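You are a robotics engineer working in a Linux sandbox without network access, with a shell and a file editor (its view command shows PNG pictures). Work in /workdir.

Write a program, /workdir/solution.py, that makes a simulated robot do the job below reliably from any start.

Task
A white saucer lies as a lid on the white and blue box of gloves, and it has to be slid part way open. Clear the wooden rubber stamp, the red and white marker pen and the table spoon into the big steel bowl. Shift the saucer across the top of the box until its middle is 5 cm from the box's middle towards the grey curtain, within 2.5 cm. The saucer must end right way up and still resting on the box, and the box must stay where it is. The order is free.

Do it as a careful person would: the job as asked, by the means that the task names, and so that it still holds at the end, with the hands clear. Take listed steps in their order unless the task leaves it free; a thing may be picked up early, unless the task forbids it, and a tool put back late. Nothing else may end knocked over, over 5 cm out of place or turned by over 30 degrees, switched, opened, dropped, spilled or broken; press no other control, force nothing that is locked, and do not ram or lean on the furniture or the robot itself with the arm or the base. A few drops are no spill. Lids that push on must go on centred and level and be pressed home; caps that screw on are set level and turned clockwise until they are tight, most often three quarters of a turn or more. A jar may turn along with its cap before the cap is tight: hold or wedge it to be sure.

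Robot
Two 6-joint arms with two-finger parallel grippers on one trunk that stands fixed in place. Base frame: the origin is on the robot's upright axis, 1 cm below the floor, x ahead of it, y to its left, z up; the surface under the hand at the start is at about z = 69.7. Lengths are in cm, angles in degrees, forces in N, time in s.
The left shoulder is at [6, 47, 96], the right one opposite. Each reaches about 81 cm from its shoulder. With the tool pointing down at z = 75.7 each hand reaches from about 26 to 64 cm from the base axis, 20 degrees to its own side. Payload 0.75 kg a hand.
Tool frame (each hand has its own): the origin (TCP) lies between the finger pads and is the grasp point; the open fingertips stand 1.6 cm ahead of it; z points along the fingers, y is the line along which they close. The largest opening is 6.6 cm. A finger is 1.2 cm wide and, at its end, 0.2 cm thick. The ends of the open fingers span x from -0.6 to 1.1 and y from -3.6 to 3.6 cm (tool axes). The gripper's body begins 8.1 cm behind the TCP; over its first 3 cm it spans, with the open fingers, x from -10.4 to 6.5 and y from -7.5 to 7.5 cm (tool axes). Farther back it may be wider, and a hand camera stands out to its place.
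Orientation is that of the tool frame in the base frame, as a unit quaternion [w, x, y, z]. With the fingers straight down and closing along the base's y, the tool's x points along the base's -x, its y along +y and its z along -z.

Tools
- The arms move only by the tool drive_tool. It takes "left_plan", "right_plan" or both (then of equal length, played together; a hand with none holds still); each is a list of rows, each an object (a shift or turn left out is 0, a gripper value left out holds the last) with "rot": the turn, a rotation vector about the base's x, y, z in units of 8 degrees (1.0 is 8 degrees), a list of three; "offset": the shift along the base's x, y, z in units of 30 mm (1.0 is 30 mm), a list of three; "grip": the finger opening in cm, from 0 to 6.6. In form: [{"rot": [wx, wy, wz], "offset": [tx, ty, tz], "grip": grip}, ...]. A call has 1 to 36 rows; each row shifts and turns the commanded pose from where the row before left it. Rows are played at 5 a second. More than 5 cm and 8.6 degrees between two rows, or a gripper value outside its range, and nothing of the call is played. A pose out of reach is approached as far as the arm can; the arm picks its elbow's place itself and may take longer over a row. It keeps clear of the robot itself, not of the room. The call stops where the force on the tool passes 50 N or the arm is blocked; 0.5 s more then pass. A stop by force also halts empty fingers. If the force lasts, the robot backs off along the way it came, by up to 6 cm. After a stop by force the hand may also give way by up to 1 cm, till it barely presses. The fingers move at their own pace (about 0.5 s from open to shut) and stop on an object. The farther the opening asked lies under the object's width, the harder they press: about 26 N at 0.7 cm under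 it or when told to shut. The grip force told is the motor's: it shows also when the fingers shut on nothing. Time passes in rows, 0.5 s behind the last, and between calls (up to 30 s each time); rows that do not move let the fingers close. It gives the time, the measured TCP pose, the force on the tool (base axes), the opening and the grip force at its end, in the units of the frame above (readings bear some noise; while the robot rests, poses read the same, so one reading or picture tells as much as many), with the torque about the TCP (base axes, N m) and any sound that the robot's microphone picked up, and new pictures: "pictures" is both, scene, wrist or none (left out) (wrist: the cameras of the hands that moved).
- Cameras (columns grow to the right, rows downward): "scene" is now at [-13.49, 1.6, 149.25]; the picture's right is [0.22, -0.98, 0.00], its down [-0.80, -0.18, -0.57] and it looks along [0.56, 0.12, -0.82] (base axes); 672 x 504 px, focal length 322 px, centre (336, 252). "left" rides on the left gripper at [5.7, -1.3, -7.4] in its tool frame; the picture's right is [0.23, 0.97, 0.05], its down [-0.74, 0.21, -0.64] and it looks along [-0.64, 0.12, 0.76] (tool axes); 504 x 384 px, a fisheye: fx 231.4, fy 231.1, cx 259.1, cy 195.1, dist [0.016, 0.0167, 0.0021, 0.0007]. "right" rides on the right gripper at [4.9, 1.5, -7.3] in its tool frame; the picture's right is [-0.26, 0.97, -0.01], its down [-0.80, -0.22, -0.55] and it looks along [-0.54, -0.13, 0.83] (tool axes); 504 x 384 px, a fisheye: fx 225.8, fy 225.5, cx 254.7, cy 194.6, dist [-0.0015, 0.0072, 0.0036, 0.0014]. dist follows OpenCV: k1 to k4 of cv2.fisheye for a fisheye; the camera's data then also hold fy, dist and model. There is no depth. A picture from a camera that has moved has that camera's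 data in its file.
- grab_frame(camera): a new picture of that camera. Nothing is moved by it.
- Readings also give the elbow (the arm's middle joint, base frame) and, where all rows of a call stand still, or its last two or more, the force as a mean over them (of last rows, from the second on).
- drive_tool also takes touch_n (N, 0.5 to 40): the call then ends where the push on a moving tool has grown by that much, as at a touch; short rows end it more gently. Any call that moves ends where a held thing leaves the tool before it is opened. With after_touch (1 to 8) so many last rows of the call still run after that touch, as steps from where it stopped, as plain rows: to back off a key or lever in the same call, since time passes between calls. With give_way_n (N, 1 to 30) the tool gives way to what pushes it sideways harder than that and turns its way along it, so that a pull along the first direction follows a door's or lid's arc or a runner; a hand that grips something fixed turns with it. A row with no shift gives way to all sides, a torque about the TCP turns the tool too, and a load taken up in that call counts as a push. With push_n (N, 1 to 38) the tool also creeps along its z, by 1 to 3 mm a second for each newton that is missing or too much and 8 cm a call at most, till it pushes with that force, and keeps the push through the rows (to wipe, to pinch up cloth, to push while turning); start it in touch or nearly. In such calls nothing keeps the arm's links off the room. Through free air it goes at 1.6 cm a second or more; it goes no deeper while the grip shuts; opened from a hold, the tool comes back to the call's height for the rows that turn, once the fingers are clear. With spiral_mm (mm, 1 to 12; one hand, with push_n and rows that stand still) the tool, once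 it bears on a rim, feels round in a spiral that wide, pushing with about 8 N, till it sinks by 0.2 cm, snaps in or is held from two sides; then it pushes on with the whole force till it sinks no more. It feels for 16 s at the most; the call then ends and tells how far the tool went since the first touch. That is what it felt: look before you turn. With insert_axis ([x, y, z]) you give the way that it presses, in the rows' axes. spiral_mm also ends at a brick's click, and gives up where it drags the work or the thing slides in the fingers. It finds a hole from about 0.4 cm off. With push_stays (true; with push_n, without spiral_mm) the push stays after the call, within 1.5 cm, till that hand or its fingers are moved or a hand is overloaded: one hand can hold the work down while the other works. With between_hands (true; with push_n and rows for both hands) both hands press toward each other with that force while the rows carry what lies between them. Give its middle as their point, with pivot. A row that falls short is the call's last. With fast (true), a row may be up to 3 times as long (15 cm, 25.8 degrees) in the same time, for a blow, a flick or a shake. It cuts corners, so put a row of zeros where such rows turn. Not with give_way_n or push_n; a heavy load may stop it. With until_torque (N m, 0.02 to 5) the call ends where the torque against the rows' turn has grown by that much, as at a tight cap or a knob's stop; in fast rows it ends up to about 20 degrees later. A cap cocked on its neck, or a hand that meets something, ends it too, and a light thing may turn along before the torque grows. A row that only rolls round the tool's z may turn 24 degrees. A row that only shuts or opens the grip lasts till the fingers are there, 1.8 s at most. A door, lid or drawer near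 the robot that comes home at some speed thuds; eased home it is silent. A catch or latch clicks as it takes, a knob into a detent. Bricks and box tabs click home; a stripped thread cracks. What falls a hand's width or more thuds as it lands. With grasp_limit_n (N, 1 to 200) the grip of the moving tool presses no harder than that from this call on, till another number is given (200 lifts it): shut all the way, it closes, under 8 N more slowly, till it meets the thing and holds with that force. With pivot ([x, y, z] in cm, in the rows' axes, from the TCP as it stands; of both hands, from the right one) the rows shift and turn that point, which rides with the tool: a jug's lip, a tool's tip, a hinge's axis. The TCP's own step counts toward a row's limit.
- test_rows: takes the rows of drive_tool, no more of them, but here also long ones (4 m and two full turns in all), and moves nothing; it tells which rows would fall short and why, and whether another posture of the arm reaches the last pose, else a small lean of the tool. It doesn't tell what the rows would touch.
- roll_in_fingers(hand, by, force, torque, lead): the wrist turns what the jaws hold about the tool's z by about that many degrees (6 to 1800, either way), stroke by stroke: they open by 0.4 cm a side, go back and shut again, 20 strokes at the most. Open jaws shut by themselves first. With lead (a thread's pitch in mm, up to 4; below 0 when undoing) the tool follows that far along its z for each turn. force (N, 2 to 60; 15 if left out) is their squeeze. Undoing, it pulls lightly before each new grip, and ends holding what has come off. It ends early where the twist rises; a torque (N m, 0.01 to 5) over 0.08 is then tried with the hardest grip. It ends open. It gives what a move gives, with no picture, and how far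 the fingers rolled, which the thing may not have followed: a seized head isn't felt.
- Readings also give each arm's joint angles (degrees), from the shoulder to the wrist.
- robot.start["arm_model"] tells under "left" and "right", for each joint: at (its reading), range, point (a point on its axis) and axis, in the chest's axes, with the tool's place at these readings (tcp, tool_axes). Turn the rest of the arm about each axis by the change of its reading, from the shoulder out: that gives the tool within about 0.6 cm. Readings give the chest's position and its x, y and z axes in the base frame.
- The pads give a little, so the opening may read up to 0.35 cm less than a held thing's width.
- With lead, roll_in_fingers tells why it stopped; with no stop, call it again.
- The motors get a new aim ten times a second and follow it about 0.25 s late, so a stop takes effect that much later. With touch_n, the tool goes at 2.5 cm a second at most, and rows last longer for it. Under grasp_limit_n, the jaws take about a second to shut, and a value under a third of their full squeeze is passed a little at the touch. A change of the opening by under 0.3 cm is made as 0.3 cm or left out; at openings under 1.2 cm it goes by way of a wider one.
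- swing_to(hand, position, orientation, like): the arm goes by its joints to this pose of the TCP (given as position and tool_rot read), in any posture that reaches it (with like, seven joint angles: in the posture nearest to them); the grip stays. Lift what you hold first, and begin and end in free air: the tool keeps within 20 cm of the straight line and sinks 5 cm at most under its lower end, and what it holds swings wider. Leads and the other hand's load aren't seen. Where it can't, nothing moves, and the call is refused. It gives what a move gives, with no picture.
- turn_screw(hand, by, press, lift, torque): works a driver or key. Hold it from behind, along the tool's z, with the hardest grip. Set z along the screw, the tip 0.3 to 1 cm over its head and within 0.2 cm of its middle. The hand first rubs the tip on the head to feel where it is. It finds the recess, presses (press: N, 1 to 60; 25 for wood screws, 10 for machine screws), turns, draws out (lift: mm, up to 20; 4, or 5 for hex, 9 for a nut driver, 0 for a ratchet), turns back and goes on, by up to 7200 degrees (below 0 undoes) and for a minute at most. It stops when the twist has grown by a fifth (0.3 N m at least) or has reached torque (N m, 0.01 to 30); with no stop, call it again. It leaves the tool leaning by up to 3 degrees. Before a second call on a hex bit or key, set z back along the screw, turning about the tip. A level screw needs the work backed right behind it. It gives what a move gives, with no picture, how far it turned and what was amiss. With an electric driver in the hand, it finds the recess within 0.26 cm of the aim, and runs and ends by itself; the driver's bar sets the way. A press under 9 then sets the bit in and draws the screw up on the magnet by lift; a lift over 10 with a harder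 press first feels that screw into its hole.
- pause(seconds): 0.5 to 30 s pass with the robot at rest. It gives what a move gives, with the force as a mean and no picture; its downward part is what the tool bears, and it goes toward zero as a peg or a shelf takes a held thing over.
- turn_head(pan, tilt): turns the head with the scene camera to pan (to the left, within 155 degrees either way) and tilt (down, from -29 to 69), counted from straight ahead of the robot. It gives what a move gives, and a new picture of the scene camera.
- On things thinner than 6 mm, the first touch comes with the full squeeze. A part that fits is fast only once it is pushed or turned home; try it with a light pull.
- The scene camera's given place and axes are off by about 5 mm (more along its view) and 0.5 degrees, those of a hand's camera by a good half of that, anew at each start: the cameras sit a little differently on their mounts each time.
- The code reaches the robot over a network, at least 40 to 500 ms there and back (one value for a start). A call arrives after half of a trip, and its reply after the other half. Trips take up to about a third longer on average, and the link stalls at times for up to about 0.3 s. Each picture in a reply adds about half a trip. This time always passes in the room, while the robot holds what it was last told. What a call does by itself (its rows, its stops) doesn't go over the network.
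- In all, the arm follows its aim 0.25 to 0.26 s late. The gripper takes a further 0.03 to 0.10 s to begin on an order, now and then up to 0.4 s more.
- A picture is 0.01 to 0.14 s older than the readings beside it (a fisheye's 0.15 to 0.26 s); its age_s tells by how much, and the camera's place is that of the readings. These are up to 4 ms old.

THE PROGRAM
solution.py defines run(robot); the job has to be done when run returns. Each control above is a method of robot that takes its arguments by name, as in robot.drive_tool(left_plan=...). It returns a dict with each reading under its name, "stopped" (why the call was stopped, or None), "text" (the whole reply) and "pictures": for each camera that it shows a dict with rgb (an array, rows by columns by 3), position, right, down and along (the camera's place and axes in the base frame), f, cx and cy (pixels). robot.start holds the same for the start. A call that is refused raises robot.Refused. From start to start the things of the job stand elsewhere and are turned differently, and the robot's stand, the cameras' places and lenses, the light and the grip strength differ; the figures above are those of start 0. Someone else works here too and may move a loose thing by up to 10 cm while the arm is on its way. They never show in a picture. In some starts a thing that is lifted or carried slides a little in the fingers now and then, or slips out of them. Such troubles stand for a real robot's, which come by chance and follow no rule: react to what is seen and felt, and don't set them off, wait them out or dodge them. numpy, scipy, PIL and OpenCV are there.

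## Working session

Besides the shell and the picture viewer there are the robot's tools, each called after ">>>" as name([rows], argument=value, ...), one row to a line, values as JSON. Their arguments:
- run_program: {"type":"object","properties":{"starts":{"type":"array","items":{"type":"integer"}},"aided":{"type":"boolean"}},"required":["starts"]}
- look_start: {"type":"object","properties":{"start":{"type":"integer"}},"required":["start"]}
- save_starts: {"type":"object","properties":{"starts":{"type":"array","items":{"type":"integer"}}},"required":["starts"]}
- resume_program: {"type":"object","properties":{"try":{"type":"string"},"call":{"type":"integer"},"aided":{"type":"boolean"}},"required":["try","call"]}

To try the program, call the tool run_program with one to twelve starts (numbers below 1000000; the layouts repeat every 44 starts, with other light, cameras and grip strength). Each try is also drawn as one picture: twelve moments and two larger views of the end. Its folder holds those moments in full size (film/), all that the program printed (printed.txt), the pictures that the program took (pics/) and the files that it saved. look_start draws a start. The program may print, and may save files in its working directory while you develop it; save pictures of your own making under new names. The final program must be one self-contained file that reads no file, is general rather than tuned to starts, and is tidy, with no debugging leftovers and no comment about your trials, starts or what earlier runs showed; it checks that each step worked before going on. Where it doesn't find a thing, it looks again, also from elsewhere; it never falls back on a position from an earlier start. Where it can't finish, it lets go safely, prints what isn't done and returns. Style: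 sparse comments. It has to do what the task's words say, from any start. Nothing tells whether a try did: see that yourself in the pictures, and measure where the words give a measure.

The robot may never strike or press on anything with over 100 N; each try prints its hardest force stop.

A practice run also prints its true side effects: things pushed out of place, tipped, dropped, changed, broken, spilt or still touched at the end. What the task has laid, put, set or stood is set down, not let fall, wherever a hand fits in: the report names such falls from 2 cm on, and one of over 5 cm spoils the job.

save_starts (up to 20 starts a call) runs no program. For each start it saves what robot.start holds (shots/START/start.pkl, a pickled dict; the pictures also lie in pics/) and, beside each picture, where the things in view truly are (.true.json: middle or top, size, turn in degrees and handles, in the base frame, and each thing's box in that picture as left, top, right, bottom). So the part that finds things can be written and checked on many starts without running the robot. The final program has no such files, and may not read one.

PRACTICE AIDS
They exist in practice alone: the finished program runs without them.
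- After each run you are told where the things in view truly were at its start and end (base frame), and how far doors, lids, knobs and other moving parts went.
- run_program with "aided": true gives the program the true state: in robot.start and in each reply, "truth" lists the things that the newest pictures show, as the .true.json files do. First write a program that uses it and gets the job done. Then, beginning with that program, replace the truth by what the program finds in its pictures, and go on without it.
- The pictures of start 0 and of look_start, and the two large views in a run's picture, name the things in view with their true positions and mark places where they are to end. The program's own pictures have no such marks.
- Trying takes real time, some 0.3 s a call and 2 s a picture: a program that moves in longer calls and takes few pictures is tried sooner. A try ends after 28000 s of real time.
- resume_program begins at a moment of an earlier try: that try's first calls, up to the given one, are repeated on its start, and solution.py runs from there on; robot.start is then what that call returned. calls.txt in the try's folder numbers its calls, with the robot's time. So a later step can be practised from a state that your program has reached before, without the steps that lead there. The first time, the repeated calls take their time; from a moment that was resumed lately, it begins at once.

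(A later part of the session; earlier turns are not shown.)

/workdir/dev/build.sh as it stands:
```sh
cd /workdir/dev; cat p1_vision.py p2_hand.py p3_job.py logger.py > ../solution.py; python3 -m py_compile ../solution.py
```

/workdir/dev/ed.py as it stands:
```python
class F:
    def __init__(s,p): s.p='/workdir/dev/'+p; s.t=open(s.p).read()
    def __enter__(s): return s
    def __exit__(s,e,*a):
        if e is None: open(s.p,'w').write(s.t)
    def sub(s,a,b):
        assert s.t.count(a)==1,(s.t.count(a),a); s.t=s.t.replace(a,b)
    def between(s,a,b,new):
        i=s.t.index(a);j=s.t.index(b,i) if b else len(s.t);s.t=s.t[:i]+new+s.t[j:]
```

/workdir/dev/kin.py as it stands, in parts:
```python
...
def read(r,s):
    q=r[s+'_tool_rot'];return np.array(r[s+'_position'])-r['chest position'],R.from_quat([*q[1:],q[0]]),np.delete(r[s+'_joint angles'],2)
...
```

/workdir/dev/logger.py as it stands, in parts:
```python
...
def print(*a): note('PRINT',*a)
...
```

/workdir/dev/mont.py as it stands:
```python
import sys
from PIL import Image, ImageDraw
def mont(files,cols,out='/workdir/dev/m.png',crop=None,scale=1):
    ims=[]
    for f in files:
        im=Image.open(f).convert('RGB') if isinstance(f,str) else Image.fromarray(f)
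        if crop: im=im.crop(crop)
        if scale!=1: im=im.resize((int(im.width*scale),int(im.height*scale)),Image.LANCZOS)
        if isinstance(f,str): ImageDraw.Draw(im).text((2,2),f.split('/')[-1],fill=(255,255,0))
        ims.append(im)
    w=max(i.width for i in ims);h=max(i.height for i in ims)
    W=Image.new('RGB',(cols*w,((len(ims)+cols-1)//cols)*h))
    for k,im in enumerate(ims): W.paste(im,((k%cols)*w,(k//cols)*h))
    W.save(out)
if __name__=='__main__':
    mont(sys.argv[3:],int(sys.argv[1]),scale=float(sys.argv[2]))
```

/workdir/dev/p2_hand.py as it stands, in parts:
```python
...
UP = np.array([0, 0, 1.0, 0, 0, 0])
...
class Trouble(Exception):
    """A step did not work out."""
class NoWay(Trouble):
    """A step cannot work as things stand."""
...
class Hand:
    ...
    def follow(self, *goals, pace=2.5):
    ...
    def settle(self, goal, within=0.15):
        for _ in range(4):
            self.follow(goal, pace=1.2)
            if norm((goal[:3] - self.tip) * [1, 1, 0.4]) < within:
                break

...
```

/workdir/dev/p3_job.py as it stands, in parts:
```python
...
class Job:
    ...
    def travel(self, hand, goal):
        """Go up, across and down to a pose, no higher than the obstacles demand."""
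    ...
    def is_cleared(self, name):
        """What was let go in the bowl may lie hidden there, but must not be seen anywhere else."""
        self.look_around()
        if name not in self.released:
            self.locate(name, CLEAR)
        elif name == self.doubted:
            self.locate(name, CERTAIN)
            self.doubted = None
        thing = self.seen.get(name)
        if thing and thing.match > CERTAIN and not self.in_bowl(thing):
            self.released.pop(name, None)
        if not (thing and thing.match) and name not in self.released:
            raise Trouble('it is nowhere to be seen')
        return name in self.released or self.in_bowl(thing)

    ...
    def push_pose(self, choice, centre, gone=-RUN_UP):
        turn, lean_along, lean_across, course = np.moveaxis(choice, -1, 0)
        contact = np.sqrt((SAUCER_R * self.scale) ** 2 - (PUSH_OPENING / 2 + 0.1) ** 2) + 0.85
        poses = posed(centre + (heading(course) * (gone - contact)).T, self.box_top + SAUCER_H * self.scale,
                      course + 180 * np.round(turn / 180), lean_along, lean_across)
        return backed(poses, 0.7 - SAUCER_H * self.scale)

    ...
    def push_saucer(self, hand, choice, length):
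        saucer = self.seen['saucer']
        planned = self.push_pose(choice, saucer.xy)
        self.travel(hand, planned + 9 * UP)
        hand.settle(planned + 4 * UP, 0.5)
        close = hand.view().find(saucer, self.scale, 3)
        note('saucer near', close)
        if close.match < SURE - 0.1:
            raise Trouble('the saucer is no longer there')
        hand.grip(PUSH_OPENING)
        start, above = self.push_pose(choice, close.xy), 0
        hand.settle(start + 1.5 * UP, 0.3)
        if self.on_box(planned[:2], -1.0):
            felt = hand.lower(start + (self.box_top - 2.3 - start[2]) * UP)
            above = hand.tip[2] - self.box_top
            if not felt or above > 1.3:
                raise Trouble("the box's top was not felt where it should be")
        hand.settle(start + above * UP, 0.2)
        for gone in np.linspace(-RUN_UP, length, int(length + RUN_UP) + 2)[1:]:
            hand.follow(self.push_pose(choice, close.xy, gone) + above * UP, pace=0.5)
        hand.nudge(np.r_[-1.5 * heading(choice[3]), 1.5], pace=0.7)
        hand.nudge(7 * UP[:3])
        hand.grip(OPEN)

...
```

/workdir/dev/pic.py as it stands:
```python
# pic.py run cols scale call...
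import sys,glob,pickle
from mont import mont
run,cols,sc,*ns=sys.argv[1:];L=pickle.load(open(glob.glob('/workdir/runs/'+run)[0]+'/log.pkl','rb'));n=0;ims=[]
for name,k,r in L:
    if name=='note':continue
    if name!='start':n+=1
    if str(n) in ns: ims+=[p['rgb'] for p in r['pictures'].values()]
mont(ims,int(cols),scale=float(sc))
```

View /workdir/dev/a.png

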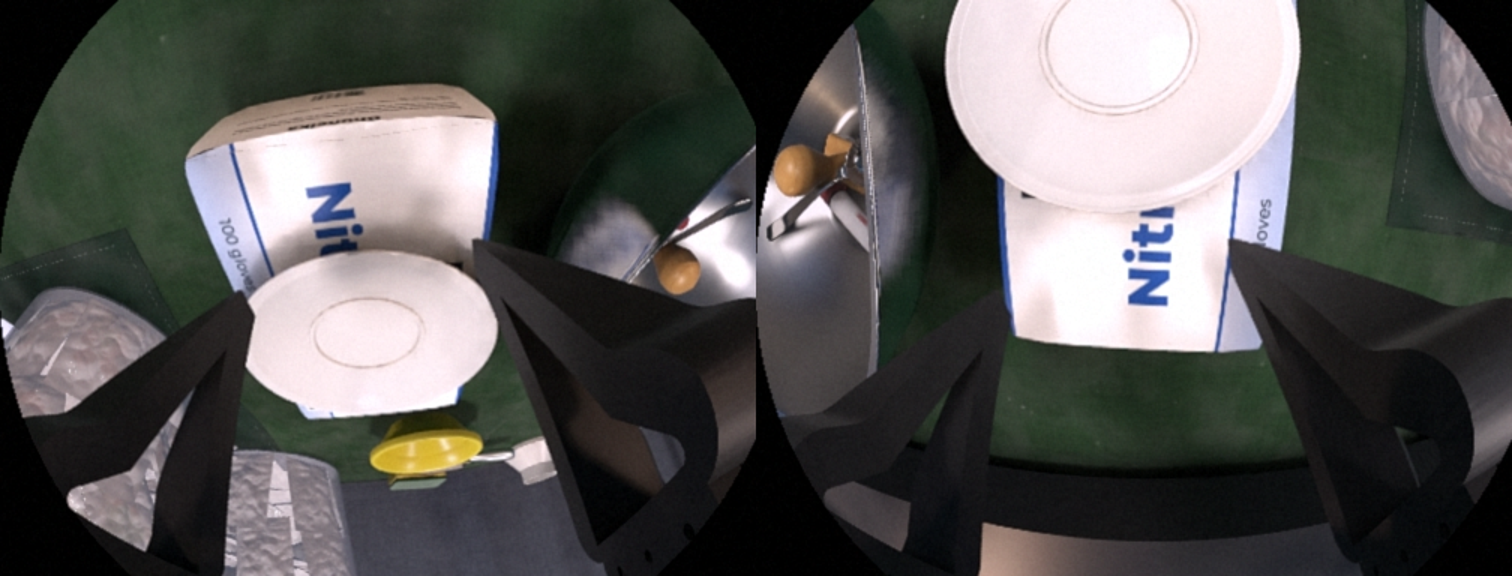

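```bash
cd /workdir/dev && cat > t60.py <<'E'
import glob,re,numpy as np
rows=[]
for p in sorted(glob.glob('/workdir/runs/0[234]*/notes.txt')):
    T=open(p).read().split('\n');plan=None;near=None
    for l in T:
        if 'push plan' in l and near is None:
            v=[float(x) for x in re.findall(r'-?\d+\.?\d*',l.split('plan')[1])];plan=v
        elif 'saucer near' in l and plan and near is None:
            near=[float(x) for x in re.findall(r'-?\d+\.?\d*',l.split('<')[1])]
        elif ' update <saucer' in l and near is None:
            sc=[float(x) for x in re.findall(r'-?\d+\.?\d*',l.split('<')[1])]
        elif ' way ' in l and near:
            w=[float(x) for x in re.findall(r'-?\d+\.?\d*',l.split('way')[1])]
            a=np.radians(plan[3]);R=np.array([[np.cos(a),np.sin(a)],[-np.sin(a),np.cos(a)]])
            rows.append((abs(plan[0])>90,p.split('/')[-2],plan[1],near[-1],*(R@(np.array(near[:2])-sc[:2])).round(1),*(R@w[:2]).round(1)));break
for rev in (False,True):
    r=[x for x in rows if x[0]==rev];a=np.array([x[2:] for x in r])
    print(rev,len(r),'mean',a.mean(0).round(2),'sd',a.std(0).round(2),'min',a.min(0),'max',a.max(0))
    for x in r:
        if x[3]<0.56 or np.hypot(*x[-2:])>1: print('  ',*x[1:])
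E
python3 t60.py
```

```text
False 24 mean [-7.96  0.65 -0.12  0.2   0.1  -0.04] sd [0.33 0.07 0.61 0.63 0.72 0.41] min [-8.88  0.47 -2.3  -0.7  -1.   -1.3 ] max [-7.07  0.76  0.9   2.4   2.5   0.5 ]
   028_start70 -7.5 0.6 -0.6 0.2 1.1 -1.2
   031_start70 -7.91 0.61 -0.6 -0.6 1.1 -0.2
   032_start66 -7.83 0.62 -0.0 0.6 -1.0 0.1
   040_start275 -7.71 0.47 -2.3 -0.2 2.5 -1.3
True 40 mean [10.09  0.87  0.11 -0.28 -0.04  0.03] sd [2.95 0.07 0.36 0.8  0.21 0.31] min [ 5.16  0.72 -0.5  -1.8  -0.6  -0.6 ] max [19.17  0.97  1.3   1.3   0.4   0.9 ]
```

```bash
cd /workdir/dev && python3 tl.py 040_start267 99 121 | cut -c1-170;  python3 tl.py 040_start304 92 117 | cut -c1-170; python3 ev.py '03[89]_*' '02[6789]_*' '03[012]_*' | python3 -c "
import sys,re
for l in sys.stdin:
    t=[int(x) for x in re.findall(r'\*saucer \S+ t(\d+)',l)]
    if t and max(t)>4: print(l.split()[1],int(l.split()[1].split('start')[1])%44,max(t))
"
```

```text
99 grasps l [[inf, inf]]
99 grasps r [[13.0, 5.9]]
99 plan marker r [  1.   60.2 -17.9  16.2   0. ] 18.15
99 approach [-0.04  4.92 -0.2 ]
101 far <marker 59.0,-13.5 z75.6 y86 s0.75 m0.93>
103 near <marker 59.4,-13.3 z75.6 y85 s0.79 m0.92> [ 57.93 -13.6   80.51] 4.52
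107 step 0.14 4.60
108 step 0.18 4.60
109       TRUE saucer [51.5, -13.0, 76.8] yaw 1.0 tilt 10 [74.7, 78.9]
109 step 0.44 5.70
110       TRUE saucer [51.7, -13.0, 77.1] yaw 2.0 tilt 16 [74.3, 79.9]
110 step 0.35 5.30
111       TRUE saucer [51.9, -13.0, 77.3] yaw 4.0 tilt 20 [73.9, 80.6]
111 step 0.28 4.80
112       TRUE saucer [52.0, -13.0, 77.4] yaw 3.0 tilt 25 [73.6, 81.3]
112 step 0.31 6.50
113 step 0.07 5.70
114       TRUE saucer [52.4, -12.9, 77.5] yaw 5.0 tilt 26 [73.5, 81.5]
114 step 0.02 8.00
115 step 0.03 9.40
116 eased -0.03 -1.20
116 down -0.07 [ 0.24  0.24 -0.07] [ 59.45 -12.24  76.21  85.   -17.72 -16.45]
117 unweight 0.00 -3.10
118 unweight 0.02 -2.50
119 unweight 0.05 -5.60
120       TRUE marker [59.4, -13.1, 76.4] yaw 85.0 tilt 4 [75.5, 77.4]
120       TRUE saucer [50.3, -13.4, 76.4] yaw 2.0 tilt 0 [75.5, 77.3]
120 grip 1.60 26.40 [0.14 0.21 0.02]
120 lift [0.09 1.11]
121       TRUE marker [59.3, -12.3, 80.8] yaw 85.0 tilt 4 [79.8, 81.8]
121 lifted 1.60
121 relay [ 28.26  -6.34  70.51 170.32  21.05 -19.24] 4.25
92 grasps l [[inf, inf]]
92 grasps r [[26.4, 14.4]]
92 plan marker r [  2.1 -78.7 -16.7  25.8   0. ] 35.76
92 approach [-0.11  5.   -0.29]
94 far <marker 58.5,-11.6 z72.3 y89 s0.71 m0.92>
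96 near <marker 58.9,-11.4 z72.3 y88 s0.73 m0.87> [ 56.42 -10.93  77.7 ] 5.04
102 step 0.04 4.70
103 step -0.06 5.80
104       TRUE saucer [51.7, -12.0, 73.3] yaw 5.0 tilt 6 [71.7, 74.9]
104 step 0.32 5.40
105       TRUE saucer [51.8, -12.0, 73.6] yaw 5.0 tilt 12 [71.3, 75.9]
105 step 0.35 6.50
106       TRUE saucer [52.1, -11.9, 73.7] yaw 6.0 tilt 17 [70.9, 76.6]
106 step 0.29 6.50
107       TRUE saucer [52.4, -11.8, 74.0] yaw 6.0 tilt 24 [70.4, 77.5]
107 step 0.38 5.70
108 step 0.10 7.20
109       TRUE saucer [52.9, -11.5, 74.1] yaw 6.0 tilt 26 [70.2, 77.9]
109 step 0.03 8.00
110       TRUE marker [59.6, -11.3, 73.0] yaw 95.0 tilt 24 [71.8, 74.1]
110 step 0.04 9.40
111       TRUE marker [59.6, -11.3, 73.0] yaw 95.0 tilt 18 [71.9, 74.1]
111 eased -0.02 -7.70
111 down -0.03 [ 0.19  0.12 -0.03] [ 58.94  -9.42  73.1   88.   -26.4  -15.77]
112 unweight -0.00 -5.60
113 unweight 0.02 -5.70
114 unweight 0.02 -4.80
115 unweight 0.13 -7.40
116       TRUE saucer [52.4, -11.7, 73.6] yaw 5.0 tilt 13 [71.2, 75.9]
116 grip 1.36 33.40 [0.04 0.1  0.19]
116 lift [0.07 1.13]
117       TRUE marker [59.5, -10.1, 78.0] yaw 94.0 tilt 19 [76.9, 79.2]
117       TRUE saucer [52.2, -11.8, 73.1] yaw 6.0 tilt 0 [72.2, 73.9]
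117 lifted 1.36
117 bowl plan [-1.14 -3.85] [ 36.59   7.46  72.59 137.72  -8.08 -17.66] 13.48 0.00
038_start40 40 17
038_start84 40 26
039_start235 15 9
026_start26 26 25
028_start47 3 9
026_start66 22 7
028_start109 21 24
028_start153 21 17
030_start44 0 26
031_start70 26 24
```

```bash
cd /workdir/dev && python3 - <<'E'
from ed import F
with F('p3_job.py') as f:
    f.sub("""        planned = self.push_pose(choice, saucer.xy)
        self.travel(hand, planned + 9 * UP)
        hand.settle(planned + 4 * UP, 0.5)
""","""        planned = self.push_pose(choice, saucer.xy)
        camera_trails = abs(choice[0]) < 90
        lookout = self.push_pose(choice, saucer.xy, length) if camera_trails else planned
        self.travel(hand, lookout + 9 * UP)
        hand.settle(lookout + 4 * UP, 0.5)
""")
    f.sub("""        hand.settle(start + 1.5 * UP, 0.3)
        if self.on_box""","""        hand.follow(start + 4 * UP, pace=1.2)
        hand.settle(start + 1.5 * UP, 0.3)
        if self.on_box""")
    f.sub("raise Trouble('it is nowhere to be seen')","raise NoWay('it is nowhere to be seen')")
E
sh build.sh; python3 - <<'E'
import glob,re
for p in sorted(glob.glob('/workdir/runs/0[34]*/notes.txt')):
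    for l in open(p):
        if 'push plan' in l:
            v=float(re.findall(r'-?\d+\.?\d*',l.split('plan')[1])[0])
            if abs(v)<90: print(int(p.split('start')[1].split('/')[0])%44,end=' ')
            break
E
```

```text
0 13 26 21 22 22 41 1 2 7 14 0 11 21 22 
```

>>> run_program(starts=[275,290,329,330,308,310,321,349], aided=true)

```text
start 275: the program ran to its end; ended at 490 s after 282 calls; force stops 0; side effects: none; picture: runs/041_start275/film.png
truly, at the start (base frame, cm): rubber stamp middle [45.4, -8.0, 87.1], turned -4.0 degrees; mixing bowl top [43.9, 14.2, 75.9], turned 1.0 degrees; marker pen middle [54.2, -7.6, 83.3], turned 86.0 degrees; spoon middle [36.0, -7.2, 83.2], turned -80.0 degrees; saucer middle [45.4, -7.1, 83.3], turned -4.0 degrees; box of nitrile gloves middle [45.4, -7.1, 78.9], turned -4.0 degrees; mixed cracker bag middle [45.0, -31.5, 95.0], turned -113.0 degrees; steel mixing bowl middle [43.9, 14.2, 82.0], turned 1.0 degrees; mixed cracker bag middle [49.4, -31.9, 95.6], turned -175.0 degrees; mixed cracker bag middle [44.2, -32.2, 89.1], turned -126.0 degrees; mixed cracker bag middle [52.4, -27.4, 92.8], turned -170.0 degrees; mixed cracker bag middle [42.6, -38.3, 92.7], turned -80.0 degrees; mixed cracker bag middle [45.8, -34.8, 90.0], turned -82.0 degrees; mixed cracker bag middle [48.9, -37.9, 95.2], turned -98.0 degrees; mixed cracker bag middle [50.1, -28.1, 86.6], turned -145.0 degrees; mixed cracker bag middle [49.6, -37.4, 93.0], turned 149.0 degrees
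truly, at the end (base frame, cm): rubber stamp middle [46.0, 15.3, 79.9], turned 81.0 degrees; mixing bowl top [44.0, 14.2, 75.9], turned 0.0 degrees; marker pen middle [42.8, 13.4, 77.9], turned 77.0 degrees; spoon middle [43.3, 13.8, 80.5], turned -10.0 degrees; saucer middle [50.1, -6.2, 83.3], turned 5.0 degrees; box of nitrile gloves middle [45.5, -7.1, 78.9], turned -4.0 degrees; mixed cracker bag middle [42.6, -38.3, 92.7], turned -80.0 degrees; mixed cracker bag middle [48.7, -41.3, 96.0], turned 149.0 degrees; mixed cracker bag middle [45.0, -31.5, 95.0], turned -113.0 degrees; mixed cracker bag middle [48.9, -37.9, 95.2], turned -98.0 degrees; mixed cracker bag middle [47.0, -44.9, 91.4], turned -44.0 degrees; mixed cracker bag middle [45.8, -34.8, 90.0], turned -82.0 degrees; mixed cracker bag middle [49.4, -31.9, 95.6], turned -175.0 degrees; mixed cracker bag middle [49.6, -37.4, 93.0], turned 149.0 degrees; mixed cracker bag middle [44.2, -32.2, 89.1], turned -126.0 degrees; mixed cracker bag middle [53.8, -40.3, 94.8], turned 0.0 degrees
truly, parts that move: sealer arm turns from -22 (shut) to 0 (open) degrees: -22 at the start, -22 to -22 on the way, -22 at the end; sealer timer dial turns from -120 (shut) to 120 (open) degrees: -85.7 at the start, -85.7 to -85.7 on the way, -85.7 at the end

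start 290: the program ran to its end; ended at 532 s after 265 calls; force stops 0; side effects: none; picture: runs/041_start290/film.png
truly, at the start (base frame, cm): rubber stamp middle [47.8, -7.1, 85.9], turned -6.0 degrees; mixing bowl top [47.9, 15.9, 74.7], turned -23.0 degrees; marker pen middle [56.6, -7.2, 82.1], turned 84.0 degrees; spoon middle [38.7, -4.6, 82.0], turned -96.0 degrees; saucer middle [47.8, -6.3, 82.1], turned -6.0 degrees; box of nitrile gloves middle [47.8, -6.3, 77.7], turned -6.0 degrees; mixed cracker bag middle [49.6, -30.2, 93.9], turned -115.0 degrees; mixed cracker bag middle [54.1, -30.8, 94.4], turned -177.0 degrees; mixed cracker bag middle [48.8, -30.9, 88.0], turned -129.0 degrees; mixed cracker bag middle [47.0, -37.0, 91.5], turned -83.0 degrees; mixed cracker bag middle [57.3, -26.5, 91.7], turned -173.0 degrees; mixed cracker bag middle [50.4, -33.6, 88.8], turned -85.0 degrees; mixed cracker bag middle [53.3, -36.7, 94.0], turned -101.0 degrees; mixed cracker bag middle [55.0, -27.1, 85.4], turned -148.0 degrees; mixed cracker bag middle [52.9, -40.2, 94.9], turned 147.0 degrees; mixed cracker bag middle [60.4, -31.1, 92.1], turned 12.0 degrees
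truly, at the end (base frame, cm): rubber stamp middle [49.7, 16.0, 78.8], turned 30.0 degrees; marker pen middle [47.8, 16.0, 77.5], turned 87.0 degrees; spoon middle [47.0, 16.8, 79.3], turned 21.0 degrees; saucer middle [52.3, -6.6, 82.1], turned -6.0 degrees; box of nitrile gloves middle [47.9, -6.3, 77.7], turned -6.0 degrees; mixed cracker bag middle [47.0, -37.0, 91.5], turned -83.0 degrees; mixed cracker bag middle [52.9, -40.2, 94.9], turned 147.0 degrees; mixed cracker bag middle [49.6, -30.2, 93.9], turned -115.0 degrees; mixed cracker bag middle [53.3, -36.7, 94.0], turned -101.0 degrees; mixed cracker bag middle [51.1, -43.8, 90.2], turned -46.0 degrees; mixed cracker bag middle [50.4, -33.6, 88.8], turned -85.0 degrees; mixed cracker bag middle [54.1, -30.8, 94.4], turned -177.0 degrees; mixed cracker bag middle [48.8, -30.9, 88.0], turned -129.0 degrees; mixed cracker bag middle [48.1, -38.5, 84.8], turned -89.0 degrees; mixed cracker bag middle [57.6, -45.7, 93.0], turned 55.0 degrees; mixed cracker bag middle [58.0, -39.5, 93.7], turned -3.0 degrees
truly, parts that move: sealer arm turns from -22 (shut) to 0 (open) degrees: -22 at the start, -22 to -22 on the way, -22 at the end; sealer timer dial turns from -120 (shut) to 120 (open) degrees: -85.7 at the start, -85.7 to -85.7 on the way, -85.7 at the end

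start 329: the program ran to its end; ended at 531 s after 280 calls; force stops 0; side effects: none; picture: runs/041_start329/film.png
truly, at the start (base frame, cm): rubber stamp middle [40.7, -11.5, 77.0], turned -45.0 degrees; mixing bowl top [64.5, 9.5, 67.1], turned -163.0 degrees; marker pen middle [46.8, -16.6, 73.6], turned 45.0 degrees; spoon middle [35.4, -5.3, 73.5], turned -137.0 degrees; saucer middle [41.3, -11.0, 73.6], turned -45.0 degrees; box of nitrile gloves middle [41.3, -11.0, 69.8], turned -45.0 degrees; mixed cracker bag middle [42.0, -34.7, 84.1], turned -155.0 degrees; mixed cracker bag middle [44.8, -37.5, 84.6], turned 144.0 degrees; mixed cracker bag middle [40.7, -41.1, 84.0], turned -137.0 degrees; mixed cracker bag middle [38.7, -43.3, 85.0], turned 109.0 degrees; mixed cracker bag middle [36.5, -37.8, 82.0], turned -122.0 degrees; mixed cracker bag middle [47.4, -44.1, 86.8], turned -41.0 degrees; mixed cracker bag middle [40.7, -37.3, 79.6], turned -124.0 degrees; mixed cracker bag middle [41.1, -34.6, 78.8], turned -168.0 degrees; mixed cracker bag middle [49.4, -36.4, 82.1], turned 147.0 degrees; mixed cracker bag middle [42.6, -45.7, 83.9], turned -42.0 degrees
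truly, at the end (base frame, cm): rubber stamp middle [63.8, 8.3, 70.7], turned 49.0 degrees; mixing bowl top [62.7, 9.3, 67.1], turned -171.0 degrees; marker pen middle [59.4, 11.1, 69.7], turned 31.0 degrees; spoon middle [64.8, 10.8, 71.2], turned -156.0 degrees; saucer middle [44.9, -14.7, 73.6], turned -45.0 degrees; box of nitrile gloves middle [41.3, -11.0, 69.8], turned -45.0 degrees; mixed cracker bag middle [38.7, -43.3, 85.0], turned 109.0 degrees; mixed cracker bag middle [40.7, -41.1, 84.0], turned -137.0 degrees; mixed cracker bag middle [38.9, -49.7, 83.3], turned 14.0 degrees; mixed cracker bag middle [47.4, -44.1, 86.8], turned -41.0 degrees; mixed cracker bag middle [42.6, -45.7, 83.9], turned -42.0 degrees; mixed cracker bag middle [36.5, -37.8, 82.0], turned -122.0 degrees; mixed cracker bag middle [35.4, -44.7, 80.8], turned -85.0 degrees; mixed cracker bag middle [42.0, -34.7, 84.1], turned -155.0 degrees; mixed cracker bag middle [41.6, -41.3, 82.2], turned 107.0 degrees; mixed cracker bag middle [45.2, -47.9, 85.0], turned 105.0 degrees
truly, parts that move: sealer timer dial turns from -120 (shut) to 120 (open) degrees: -85.7 at the start, -85.7 to -85.7 on the way, -85.7 at the end

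start 330: the program ran to its end; ended at 443 s after 207 calls; force stops 0; side effects: none; picture: runs/041_start330/film.png
truly, at the start (base frame, cm): rubber stamp middle [51.3, -78.6, 88.6], turned -51.0 degrees; marker pen middle [57.4, -85.2, 84.8], turned 39.0 degrees; spoon middle [46.8, -70.5, 84.7], turned 45.0 degrees; saucer middle [51.8, -78.3, 84.8], turned -51.0 degrees; box of nitrile gloves middle [51.8, -78.3, 80.4], turned -51.0 degrees
truly, at the end (base frame, cm): rubber stamp middle [75.3, -62.7, 79.0], turned 16.0 degrees; spoon middle [75.8, -62.0, 82.1], turned -147.0 degrees; saucer middle [54.6, -82.5, 84.8], turned -49.0 degrees; box of nitrile gloves middle [51.8, -78.3, 80.4], turned -51.0 degrees; mixed cracker bag middle [43.7, -97.1, 96.8], turned -160.0 degrees; mixed cracker bag middle [39.0, -106.6, 97.8], turned 103.0 degrees; mixed cracker bag middle [41.6, -104.4, 96.9], turned -145.0 degrees; mixed cracker bag middle [42.7, -97.0, 90.8], turned -174.0 degrees; mixed cracker bag middle [46.5, -100.7, 97.3], turned 137.0 degrees; mixed cracker bag middle [39.8, -99.0, 82.1], turned -148.0 degrees
truly, parts that move: sealer timer dial turns from -120 (shut) to 120 (open) degrees: -85.7 at the start, -85.7 to -85.7 on the way, -85.7 at the end; sealer arm turns from -22 (shut) to 0 (open) degrees: -22 at the start, -22 to -22 on the way, -22 at the end

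start 308: the program ran to its end; ended at 379 s after 194 calls; force stops 0; side effects: none; picture: runs/041_start308/film.png
truly, at the start (base frame, cm): rubber stamp middle [37.7, -10.1, 80.3], turned 1.0 degrees; mixing bowl top [40.8, 14.9, 70.1], turned -9.0 degrees; marker pen middle [45.8, -9.3, 76.8], turned 91.0 degrees; spoon middle [29.5, -10.0, 76.8], turned -84.0 degrees; saucer middle [37.7, -9.4, 76.8], turned 1.0 degrees; box of nitrile gloves middle [37.7, -9.4, 72.8], turned 1.0 degrees; mixed cracker bag middle [46.3, -26.7, 87.7], turned -109.0 degrees; mixed cracker bag middle [50.4, -26.7, 88.2], turned -171.0 degrees; mixed cracker bag middle [50.3, -32.2, 87.8], turned -93.0 degrees; mixed cracker bag middle [44.6, -33.1, 85.5], turned -76.0 degrees; mixed cracker bag middle [50.3, -35.4, 88.6], turned 155.0 degrees; mixed cracker bag middle [45.6, -27.3, 82.2], turned -122.0 degrees; mixed cracker bag middle [52.9, -22.4, 85.6], turned -166.0 degrees; mixed cracker bag middle [47.3, -29.6, 83.0], turned -78.0 degrees; mixed cracker bag middle [58.4, -28.4, 90.0], turned 1.0 degrees; mixed cracker bag middle [56.2, -26.2, 86.0], turned 18.0 degrees
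truly, at the end (base frame, cm): rubber stamp middle [43.0, 15.6, 73.8], turned 46.0 degrees; mixing bowl top [41.2, 15.2, 70.1], turned -11.0 degrees; marker pen middle [41.5, 15.3, 72.5], turned -68.0 degrees; spoon middle [40.0, 14.5, 74.4], turned 46.0 degrees; saucer middle [42.5, -8.8, 76.8], turned 2.0 degrees; box of nitrile gloves middle [37.7, -9.3, 72.8], turned 1.0 degrees; mixed cracker bag middle [50.3, -35.4, 88.6], turned 155.0 degrees; mixed cracker bag middle [44.6, -33.1, 85.5], turned -76.0 degrees; mixed cracker bag middle [50.3, -32.2, 87.8], turned -93.0 degrees; mixed cracker bag middle [46.3, -26.7, 87.7], turned -109.0 degrees; mixed cracker bag middle [49.0, -38.8, 84.3], turned -40.0 degrees; mixed cracker bag middle [50.4, -26.7, 88.2], turned -171.0 degrees; mixed cracker bag middle [55.2, -39.8, 86.8], turned 61.0 degrees; mixed cracker bag middle [47.3, -29.6, 83.0], turned -78.0 degrees; mixed cracker bag middle [55.0, -34.2, 87.5], turned 4.0 degrees; mixed cracker bag middle [45.6, -27.3, 82.2], turned -122.0 degrees
truly, parts that move: sealer arm turns from -22 (shut) to 0 (open) degrees: -22 at the start, -22 to -22 on the way, -22 at the end; sealer timer dial turns from -120 (shut) to 120 (open) degrees: -85.7 at the start, -85.7 to -85.7 on the way, -85.7 at the end

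start 310: the program ran to its end; ended at 626 s after 311 calls; force stops 0; side effects: none; picture: runs/041_start310/film.png
truly, at the start (base frame, cm): rubber stamp middle [49.9, -13.1, 84.7], turned -3.0 degrees; mixing bowl top [46.4, 13.3, 73.6], turned -13.0 degrees; marker pen middle [58.7, -12.6, 80.9], turned 87.0 degrees; spoon middle [41.3, -11.7, 80.8], turned 87.0 degrees; saucer middle [50.0, -12.1, 80.9], turned -3.0 degrees; box of nitrile gloves middle [50.0, -12.1, 76.6], turned -3.0 degrees; mixed cracker bag middle [50.5, -33.1, 92.6], turned -112.0 degrees; steel mixing bowl middle [46.4, 13.3, 79.6], turned -13.0 degrees; mixed cracker bag middle [54.9, -33.4, 93.2], turned -174.0 degrees; mixed cracker bag middle [48.3, -39.9, 90.3], turned -79.0 degrees; mixed cracker bag middle [49.7, -33.8, 86.7], turned -126.0 degrees; mixed cracker bag middle [54.5, -39.3, 92.8], turned -98.0 degrees; mixed cracker bag middle [57.8, -29.0, 90.4], turned -169.0 degrees; mixed cracker bag middle [51.4, -36.3, 87.6], turned -81.0 degrees; mixed cracker bag middle [54.2, -42.7, 93.6], turned 149.0 degrees; mixed cracker bag middle [55.6, -29.6, 84.2], turned -144.0 degrees
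truly, at the end (base frame, cm): rubber stamp middle [48.6, 12.5, 77.6], turned 11.0 degrees; mixing bowl top [46.2, 13.1, 73.6], turned -13.0 degrees; marker pen middle [44.6, 13.0, 76.1], turned -84.0 degrees; spoon middle [45.2, 10.5, 78.1], turned 67.0 degrees; saucer middle [55.9, -12.2, 80.9], turned -7.0 degrees; box of nitrile gloves middle [50.8, -11.9, 76.6], turned -2.0 degrees; mixed cracker bag middle [48.3, -39.9, 90.3], turned -79.0 degrees; mixed cracker bag middle [50.5, -33.1, 92.6], turned -112.0 degrees; mixed cracker bag middle [54.2, -42.7, 93.6], turned 149.0 degrees; mixed cracker bag middle [54.5, -39.3, 92.8], turned -98.0 degrees; mixed cracker bag middle [54.9, -33.4, 93.2], turned -174.0 degrees; mixed cracker bag middle [51.4, -36.3, 87.6], turned -81.0 degrees; mixed cracker bag middle [52.7, -46.4, 89.0], turned -43.0 degrees; mixed cracker bag middle [49.7, -33.8, 86.7], turned -126.0 degrees; mixed cracker bag middle [49.4, -41.3, 83.6], turned -86.0 degrees; mixed cracker bag middle [59.3, -41.7, 92.4], turned 0.0 degrees
truly, parts that move: sealer arm turns from -22 (shut) to 0 (open) degrees: -22 at the start, -22 to -22 on the way, -22 at the end; sealer timer dial turns from -120 (shut) to 120 (open) degrees: -85.7 at the start, -85.7 to -85.7 on the way, -85.7 at the end

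start 321: the program ran to its end; ended at 466 s after 232 calls; force stops 0; side effects: none; picture: runs/041_start321/film.png
truly, at the start (base frame, cm): rubber stamp middle [39.1, -19.8, 80.1], turned -7.0 degrees; mixing bowl top [46.3, 5.9, 69.7], turned 5.0 degrees; marker pen middle [47.4, -19.9, 76.6], turned 83.0 degrees; spoon middle [30.3, -18.4, 76.4], turned 85.0 degrees; saucer middle [39.2, -18.9, 76.6], turned -7.0 degrees; box of nitrile gloves middle [39.2, -18.9, 72.5], turned -7.0 degrees; mixed cracker bag middle [45.7, -35.9, 87.6], turned -117.0 degrees; mixed cracker bag middle [48.6, -45.2, 88.5], turned 146.0 degrees; mixed cracker bag middle [49.1, -42.0, 87.8], turned -102.0 degrees; mixed cracker bag middle [49.8, -36.5, 88.1], turned -178.0 degrees; mixed cracker bag middle [43.2, -42.1, 85.4], turned -83.0 degrees; mixed cracker bag middle [49.7, -41.6, 85.7], turned 145.0 degrees; mixed cracker bag middle [56.3, -40.2, 90.5], turned -3.0 degrees; mixed cracker bag middle [46.3, -39.0, 82.9], turned -85.0 degrees; mixed cracker bag middle [53.5, -44.6, 87.4], turned -3.0 degrees; mixed cracker bag middle [44.9, -36.5, 82.0], turned -130.0 degrees
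truly, at the end (base frame, cm): rubber stamp middle [47.4, 7.6, 73.5], turned -42.0 degrees; mixing bowl top [46.3, 5.6, 69.7], turned 5.0 degrees; marker pen middle [46.3, 5.6, 71.8], turned -43.0 degrees; spoon middle [48.0, 3.5, 74.2], turned 156.0 degrees; saucer middle [44.1, -19.4, 76.6], turned -10.0 degrees; box of nitrile gloves middle [39.3, -18.9, 72.5], turned -7.0 degrees; mixed cracker bag middle [43.2, -42.1, 85.4], turned -83.0 degrees; mixed cracker bag middle [48.6, -45.2, 88.5], turned 146.0 degrees; mixed cracker bag middle [45.7, -35.9, 87.6], turned -117.0 degrees; mixed cracker bag middle [49.1, -42.0, 87.8], turned -102.0 degrees; mixed cracker bag middle [49.8, -36.5, 88.1], turned -178.0 degrees; mixed cracker bag middle [49.7, -41.6, 85.7], turned 145.0 degrees; mixed cracker bag middle [46.8, -48.5, 84.1], turned -47.0 degrees; mixed cracker bag middle [46.3, -39.0, 82.9], turned -85.0 degrees; mixed cracker bag middle [44.9, -36.5, 82.0], turned -130.0 degrees; mixed cracker bag middle [53.5, -44.6, 87.4], turned -3.0 degrees
truly, parts that move: sealer timer dial turns from -120 (shut) to 120 (open) degrees: -85.7 at the start, -85.7 to -85.7 on the way, -85.7 at the end; sealer arm turns from -22 (shut) to 0 (open) degrees: -22 at the start, -22 to -22 on the way, -22 at the end

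start 349: the program ran to its end; ended at 967 s after 318 calls; force stops 0; side effects: none; picture: runs/041_start349/film.png
truly, at the start (base frame, cm): rubber stamp middle [32.1, 97.2, 88.2], turned 87.0 degrees; marker pen middle [32.0, 106.3, 84.4], turned 177.0 degrees; spoon middle [30.0, 87.8, 84.2], turned -9.0 degrees; saucer middle [31.6, 97.2, 84.4], turned 87.0 degrees; box of nitrile gloves middle [31.6, 97.2, 79.8], turned 87.0 degrees
truly, at the end (base frame, cm): rubber stamp middle [4.7, 96.7, 80.9], turned 113.0 degrees; spoon middle [5.6, 94.2, 81.5], turned 64.0 degrees; saucer middle [31.9, 102.4, 84.4], turned 86.0 degrees; box of nitrile gloves middle [31.5, 97.2, 79.8], turned 87.0 degrees
truly, parts that move: sealer arm turns from -22 (shut) to 0 (open) degrees: -22 at the start, -22 to -22 on the way, -22 at the end; sealer timer dial turns from -120 (shut) to 120 (open) degrees: -85.7 at the start, -85.7 to -85.7 on the way, -85.7 at the end
```

```bash
cd /workdir/dev && python3 ev.py '041_*' | cut -c1-1300; for d in ../runs/041_*; do echo $d; grep -E 'push plan|saucer near' $d/notes.txt | cut -c1-120 | head -4; done
```

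```text
== 041_start275 TRUE 1.09 75.5 | 24 plan stamp r  | 57 plan stamp l  | 101 plan marker r | 140 plan marker l | 179 *marker [1.8,0.1,-2.7] t53 | 184 plan spoon l  | 248 *spoon [-1.8,0.1,-2.3] t7 | 253 way [5.25 -0.44] | 282 way [0.05 -1.24] | 282 way [0.05 -1.24] | 282 way [0.05 -1.24] | 282 PRINT Done.
== 041_start290 TRUE 1.09 74.3 | 24 plan stamp r  | 51 plan stamp l  | 93 plan marker r | 130 plan marker l | 168 *marker [3.1,-0.9,-2.3] t126 | 173 plan spoon l  | 232 *spoon [0.1,-1.3,-1.1] t7 | 237 way [4.92 -0.66] | 265 way [0.26 -0.26] | 265 way [0.26 -0.26] | 265 way [0.26 -0.26] | 265 PRINT Done.
== 041_start308 TRUE 1.00 69.7 | 22 plan stamp l  | 52 *bowl [0.7,0.2,0.5] t6 | 55 *stamp [-1.8,-0.4,-1.8] t0 | 60 plan marker l | 99 *marker [3.4,1.2,-1.9] t162 | 104 plan spoon l  | 158 *spoon [-0.8,-2.0,-2.7] t16 | 163 way [4.93 0.07] | 194 way [0.13 -0.47] | 194 way [0.13 -0.47] | 194 way [0.13 -0.47] | 194 PRINT Done.
== 041_start310 TRUE 1.08 73.2 | 24 plan stamp r  | 52 plan stamp l  | 95 plan marker r | 140 plan marker l | 178 *marker [0.9,0.2,-0.9] t57 | 179 *stamp [1.0,0.2,0.0] t0 | 179 *marker [2.2,0.3,-0.7] t93 | 183 plan spoon r  | 202 *box [0.8,0.2,0.0] t0 | 221 plan spoon l  | 279 *stamp [-0.2,-0.8,0.0] t0 | 279 *spoon [-0.8,-2.5,-0.9] t28 | 284 way [5.73 0.09] | 311 way [-0.27 0.16] | 311 way [-0.27 0.16] | 311 way [-0.27 0.16] | 311 PRINT Done.
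== 041_start321 TRUE 1.02 69.3 | 24 plan stamp r  | 50 plan stamp l  | 94 plan marker r | 135 *marker [3.1,2.5,-3.9] t73 | 140 plan spoon r  | 201 *stamp [1.2,0.7,-0.2] t0 | 201 *marker [0.9,0.4,0.0] t92 | 201 *spoon [2.6,3.2,-2.8] t93 | 206 way [5.02 -0.56] | 232 way [0.08 -0.09] | 232 way [0.08 -0.09] | 232 way [0.08 -0.09] | 232 PRINT Done.
== 041_start329 TRUE 0.97 66.7 | 24 plan stamp l  | 60 *stamp [1.0,1.1,-2.0] t24 | 60 *bowl [-1.0,-0.4,0.1] t2 | 61 *stamp [-0.9,0.3,0.0] t26 | 61 *bowl [-0.8,0.2,-0.1] t0 | 65 plan marker l | 65 PRINT marker: no hand has room to take it | 65 plan spoon l  | 92 *stamp [2.7,0.6,-0.8] t0 | 126 *stamp [0.6,-0.2,0.0] t0 | 128 *stamp [0.7,-0.9,0.0] t0 | 128 *spoon [3.3,-1.7,-2.5] t48 | 133 PRINT saucer: loose things on the box are in its way | 133 plan marker r | 156 STOP stopped in row 6 (right hand): the held thing left the tool; the commanded pose is now the meas | 156 PRINT marker: it is not in the fingers | 160 plan marker r | 192 *saucer [-0.2,0.2,0.5] t12 | 193 *saucer [-0.1,0.1,0.3] t19 | 202 plan marker l | 244 *marker [1.0,0.0,-4.6] t113 | 244 *spoon [0.8,-1.3,-0.4] t29 | 249 way [3.49 -3.39] | 280 way [-0.25 0.21] | 280 way [-0.25 0.21] | 280 PRINT Done.
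== 041_start330 TRUE 1.11 76.9 | 34 plan stamp r  | 52 *bowl [-0.9,0.0,0.0] t0 | 55 *stamp [4.5,1.1,-7.7] t89 | 61 plan marker r | 75 *saucer [-0.1,0.0,0.5] t9 | 84 *saucer [-0.3,0.1,-0.5] t0 | 105 *stamp [1.6,-0.9,0.0] t89 | 105 *marker [2.4,-2.0,-5.6] t61 | 112 plan spoon r  | 174 *spoon [5.0,-3.2,-5.1] t17 | 179 way [3.53 -4.12] | 207 way [-0. 0.35] | 207 way [-0. 0.35] | 207 way [-0. 0.35] | 207 PRINT Done.
== 041_start349 TRUE 1.13 76.3 | 27 plan stamp l  | 73 plan marker l | 75 PRINT marker: it is no longer there | 80 plan marker l | 121 *marker [0.0,0.1,-1.6] t36 | 127 plan marker l | 129 PRINT marker: it is no longer there | 132 plan marker l | 134 PRINT marker: it is no longer there | 137 plan marker l | 139 PRINT marker: it is no longer there | 142 plan marker l | 144 PRINT marker: it is no longer there | 147 plan marker l | 149 PRINT marker: it is no longer there | 154 plan spoon l  | 215 *spoon [-0.6,0.2,-0.5] t6 | 220 way [0.3 4.94] | 248 way [-0.1 -0.59] | 248 plan marker l | 250 PRINT marker: it is no longer there | 253 plan marker l | 255 PRINT marker: it is no longer there | 258 plan marker l | 260 PRINT marker: it is no longer there | 263 plan marker l | 265 PRINT marker: it is no longer there | 268 plan marker l | 270 PRINT marker: it is no longer there | 273 plan marker l | 275 PRINT marker: it is no longer there | 278 plan marker l | 280 PRINT marker: it is no longer there | 283 way [-0.17 -0.59] | 283 plan marker l | 285 PRINT marker: it is no longer there | 288 plan marker l | 290 PRINT marker: it is no longer there | 293 plan marker l | 295 PRINT marker: it is no longer there | 298 plan marker l | 300 PRINT marker: it is no longer there | 303 plan marker l | 305 
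../runs/041_start275
253 push plan right [69.62 -7.75 -2.89 -2.03] 1.91 [ 5.25 -0.44]
256 saucer near <saucer 44.9,-7.2 z82.6 y0 s0.66 m0.73>
../runs/041_start290
237 push plan right [14.98 -7.69 -0.17 -7.32] 0.02 [ 4.92 -0.66]
240 saucer near <saucer 47.3,-6.4 z81.3 y0 s0.64 m0.71>
../runs/041_start308
163 push plan right [-22.12  -7.94   0.05   0.77] 0.00 [4.93 0.07]
166 saucer near <saucer 37.6,-9.4 z76.1 y0 s0.65 m0.71>
../runs/041_start310
284 push plan right [13.41 -7.94 -0.07  0.92] 0.00 [5.73 0.09]
287 saucer near <saucer 50.0,-11.7 z79.9 y0 s0.66 m0.72>
../runs/041_start321
206 push plan right [-53.94  -7.65   0.03  -6.38] 0.00 [ 5.02 -0.56]
209 saucer near <saucer 39.0,-18.3 z75.6 y0 s0.64 m0.70>
../runs/041_start329
249 push plan right [-64.56  -8.14  -0.05 -44.04] 0.00 [ 3.49 -3.39]
252 saucer near <saucer 41.7,-11.5 z72.9 y0 s0.60 m0.65>
../runs/041_start330
179 push plan right [ 34.38  -8.14  -0.08 -49.44] 0.00 [ 3.53 -4.12]
182 saucer near <saucer 51.2,-78.2 z84.2 y0 s0.65 m0.73>
../runs/041_start349
220 push plan left [-47.39  -8.01   0.02  86.54] 0.00 [0.3  4.94]
223 saucer near <saucer 31.3,98.1 z83.5 y0 s0.65 m0.73>
```

```bash
cd /workdir/dev && grep -E '^(7[0-9]|8[0-4]|12[0-9]|13[0-4]) ' ../runs/041_start349/notes.txt | grep -E 'marker|PRINT' | cut -c1-260; tail -1 ../runs/041_start349/notes.txt; python3 tl.py 041_start349 0 130 | grep 'TRUE marker'| sed -n '1,3p;$p'; python3 pic.py 041_start349 2 1.2 73 75 127 129
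```

```text
73 search <marker 45.8,59.8 z76.3 y-99 s0.62 m0.78> <marker 32.3,108.5 z83.5 y178 s0.61 m0.61> <marker 32.3,102.9 z84.9 y-16 s0.40 m0.40> <marker 8.6,101.5 z78.7 y-110 s0.37 m0.37>
73 plan marker l [  0.  171.5  -0.3  -0.3  -0. ] 0.00
75 far <marker 42.2,55.6 z76.3 y-76 s0.34 m0.36>
75 search <marker 52.2,57.2 z76.3 y-179 s0.59 m0.59>
75 PRINT marker: it is no longer there
78 search <marker 45.9,60.1 z76.3 y-100 s0.62 m0.78> <marker 32.4,108.5 z83.5 y177 s0.63 m0.63> <marker 32.1,102.7 z84.9 y-19 s0.37 m0.37> <marker 8.6,101.5 z78.7 y-111 s0.37 m0.37>
80 search <marker 32.6,114.4 z76.3 y-178 s0.43 m0.43> <marker 32.5,107.8 z83.5 y-181 s0.76 m0.76> <marker 27.0,99.6 z84.9 y-105 s0.45 m0.55>
80 plan marker l [   4.3 -155.7  -17.7  -13.5    0. ] 9.71
82 far <marker 32.7,107.5 z83.5 y-182 s0.80 m0.80>
84 near <marker 32.4,107.1 z83.5 y-183 s0.87 m0.87> [ 26.62 106.77  88.12] 4.37
127 search <marker 45.8,59.8 z76.3 y-99 s0.62 m0.78> <marker 26.3,88.4 z83.5 y-181 s0.34 m0.34> <marker 35.0,98.5 z84.9 y88 s0.26 m0.26> <marker 8.6,101.5 z78.7 y-110 s0.38 m0.38>
127 plan marker l [  0.  171.5  -0.3  -0.3  -0. ] 2.00
129 far <marker 49.4,58.9 z76.3 y-121 s0.36 m0.34>
129 search <marker 52.1,57.1 z76.3 y-179 s0.59 m0.59>
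129 PRINT marker: it is no longer there
132 search <marker 45.8,59.8 z76.3 y-99 s0.61 m0.77> <marker 28.1,88.2 z83.5 y-172 s0.35 m0.35> <marker 35.7,97.8 z84.9 y-75 s0.26 m0.26> <marker 8.6,101.4 z78.7 y-111 s0.37 m0.37>
132 plan marker l [  0.  171.5  -0.3  -0.3  -0. ] 3.00
134 far <marker 42.4,59.8 z76.3 y-89 s0.28 m0.28>
134 search <marker 52.2,57.2 z76.3 y-179 s0.59 m0.59>
134 PRINT marker: it is no longer there
318 PRINT Not done: the marker is not in the bowl.
0       TRUE marker [32.0, 106.3, 84.4] yaw 177.0 tilt 0 [83.4, 85.3]
102       TRUE marker [31.8, 106.3, 89.2] yaw 178.0 tilt 1 [88.2, 90.2]
103       TRUE marker [5.7, 97.0, 100.4] yaw -15.0 tilt 12 [97.9, 102.8]
121       TRUE marker [4.2, 93.2, 79.6] yaw -14.0 tilt 36 [78.1, 81.0]
```

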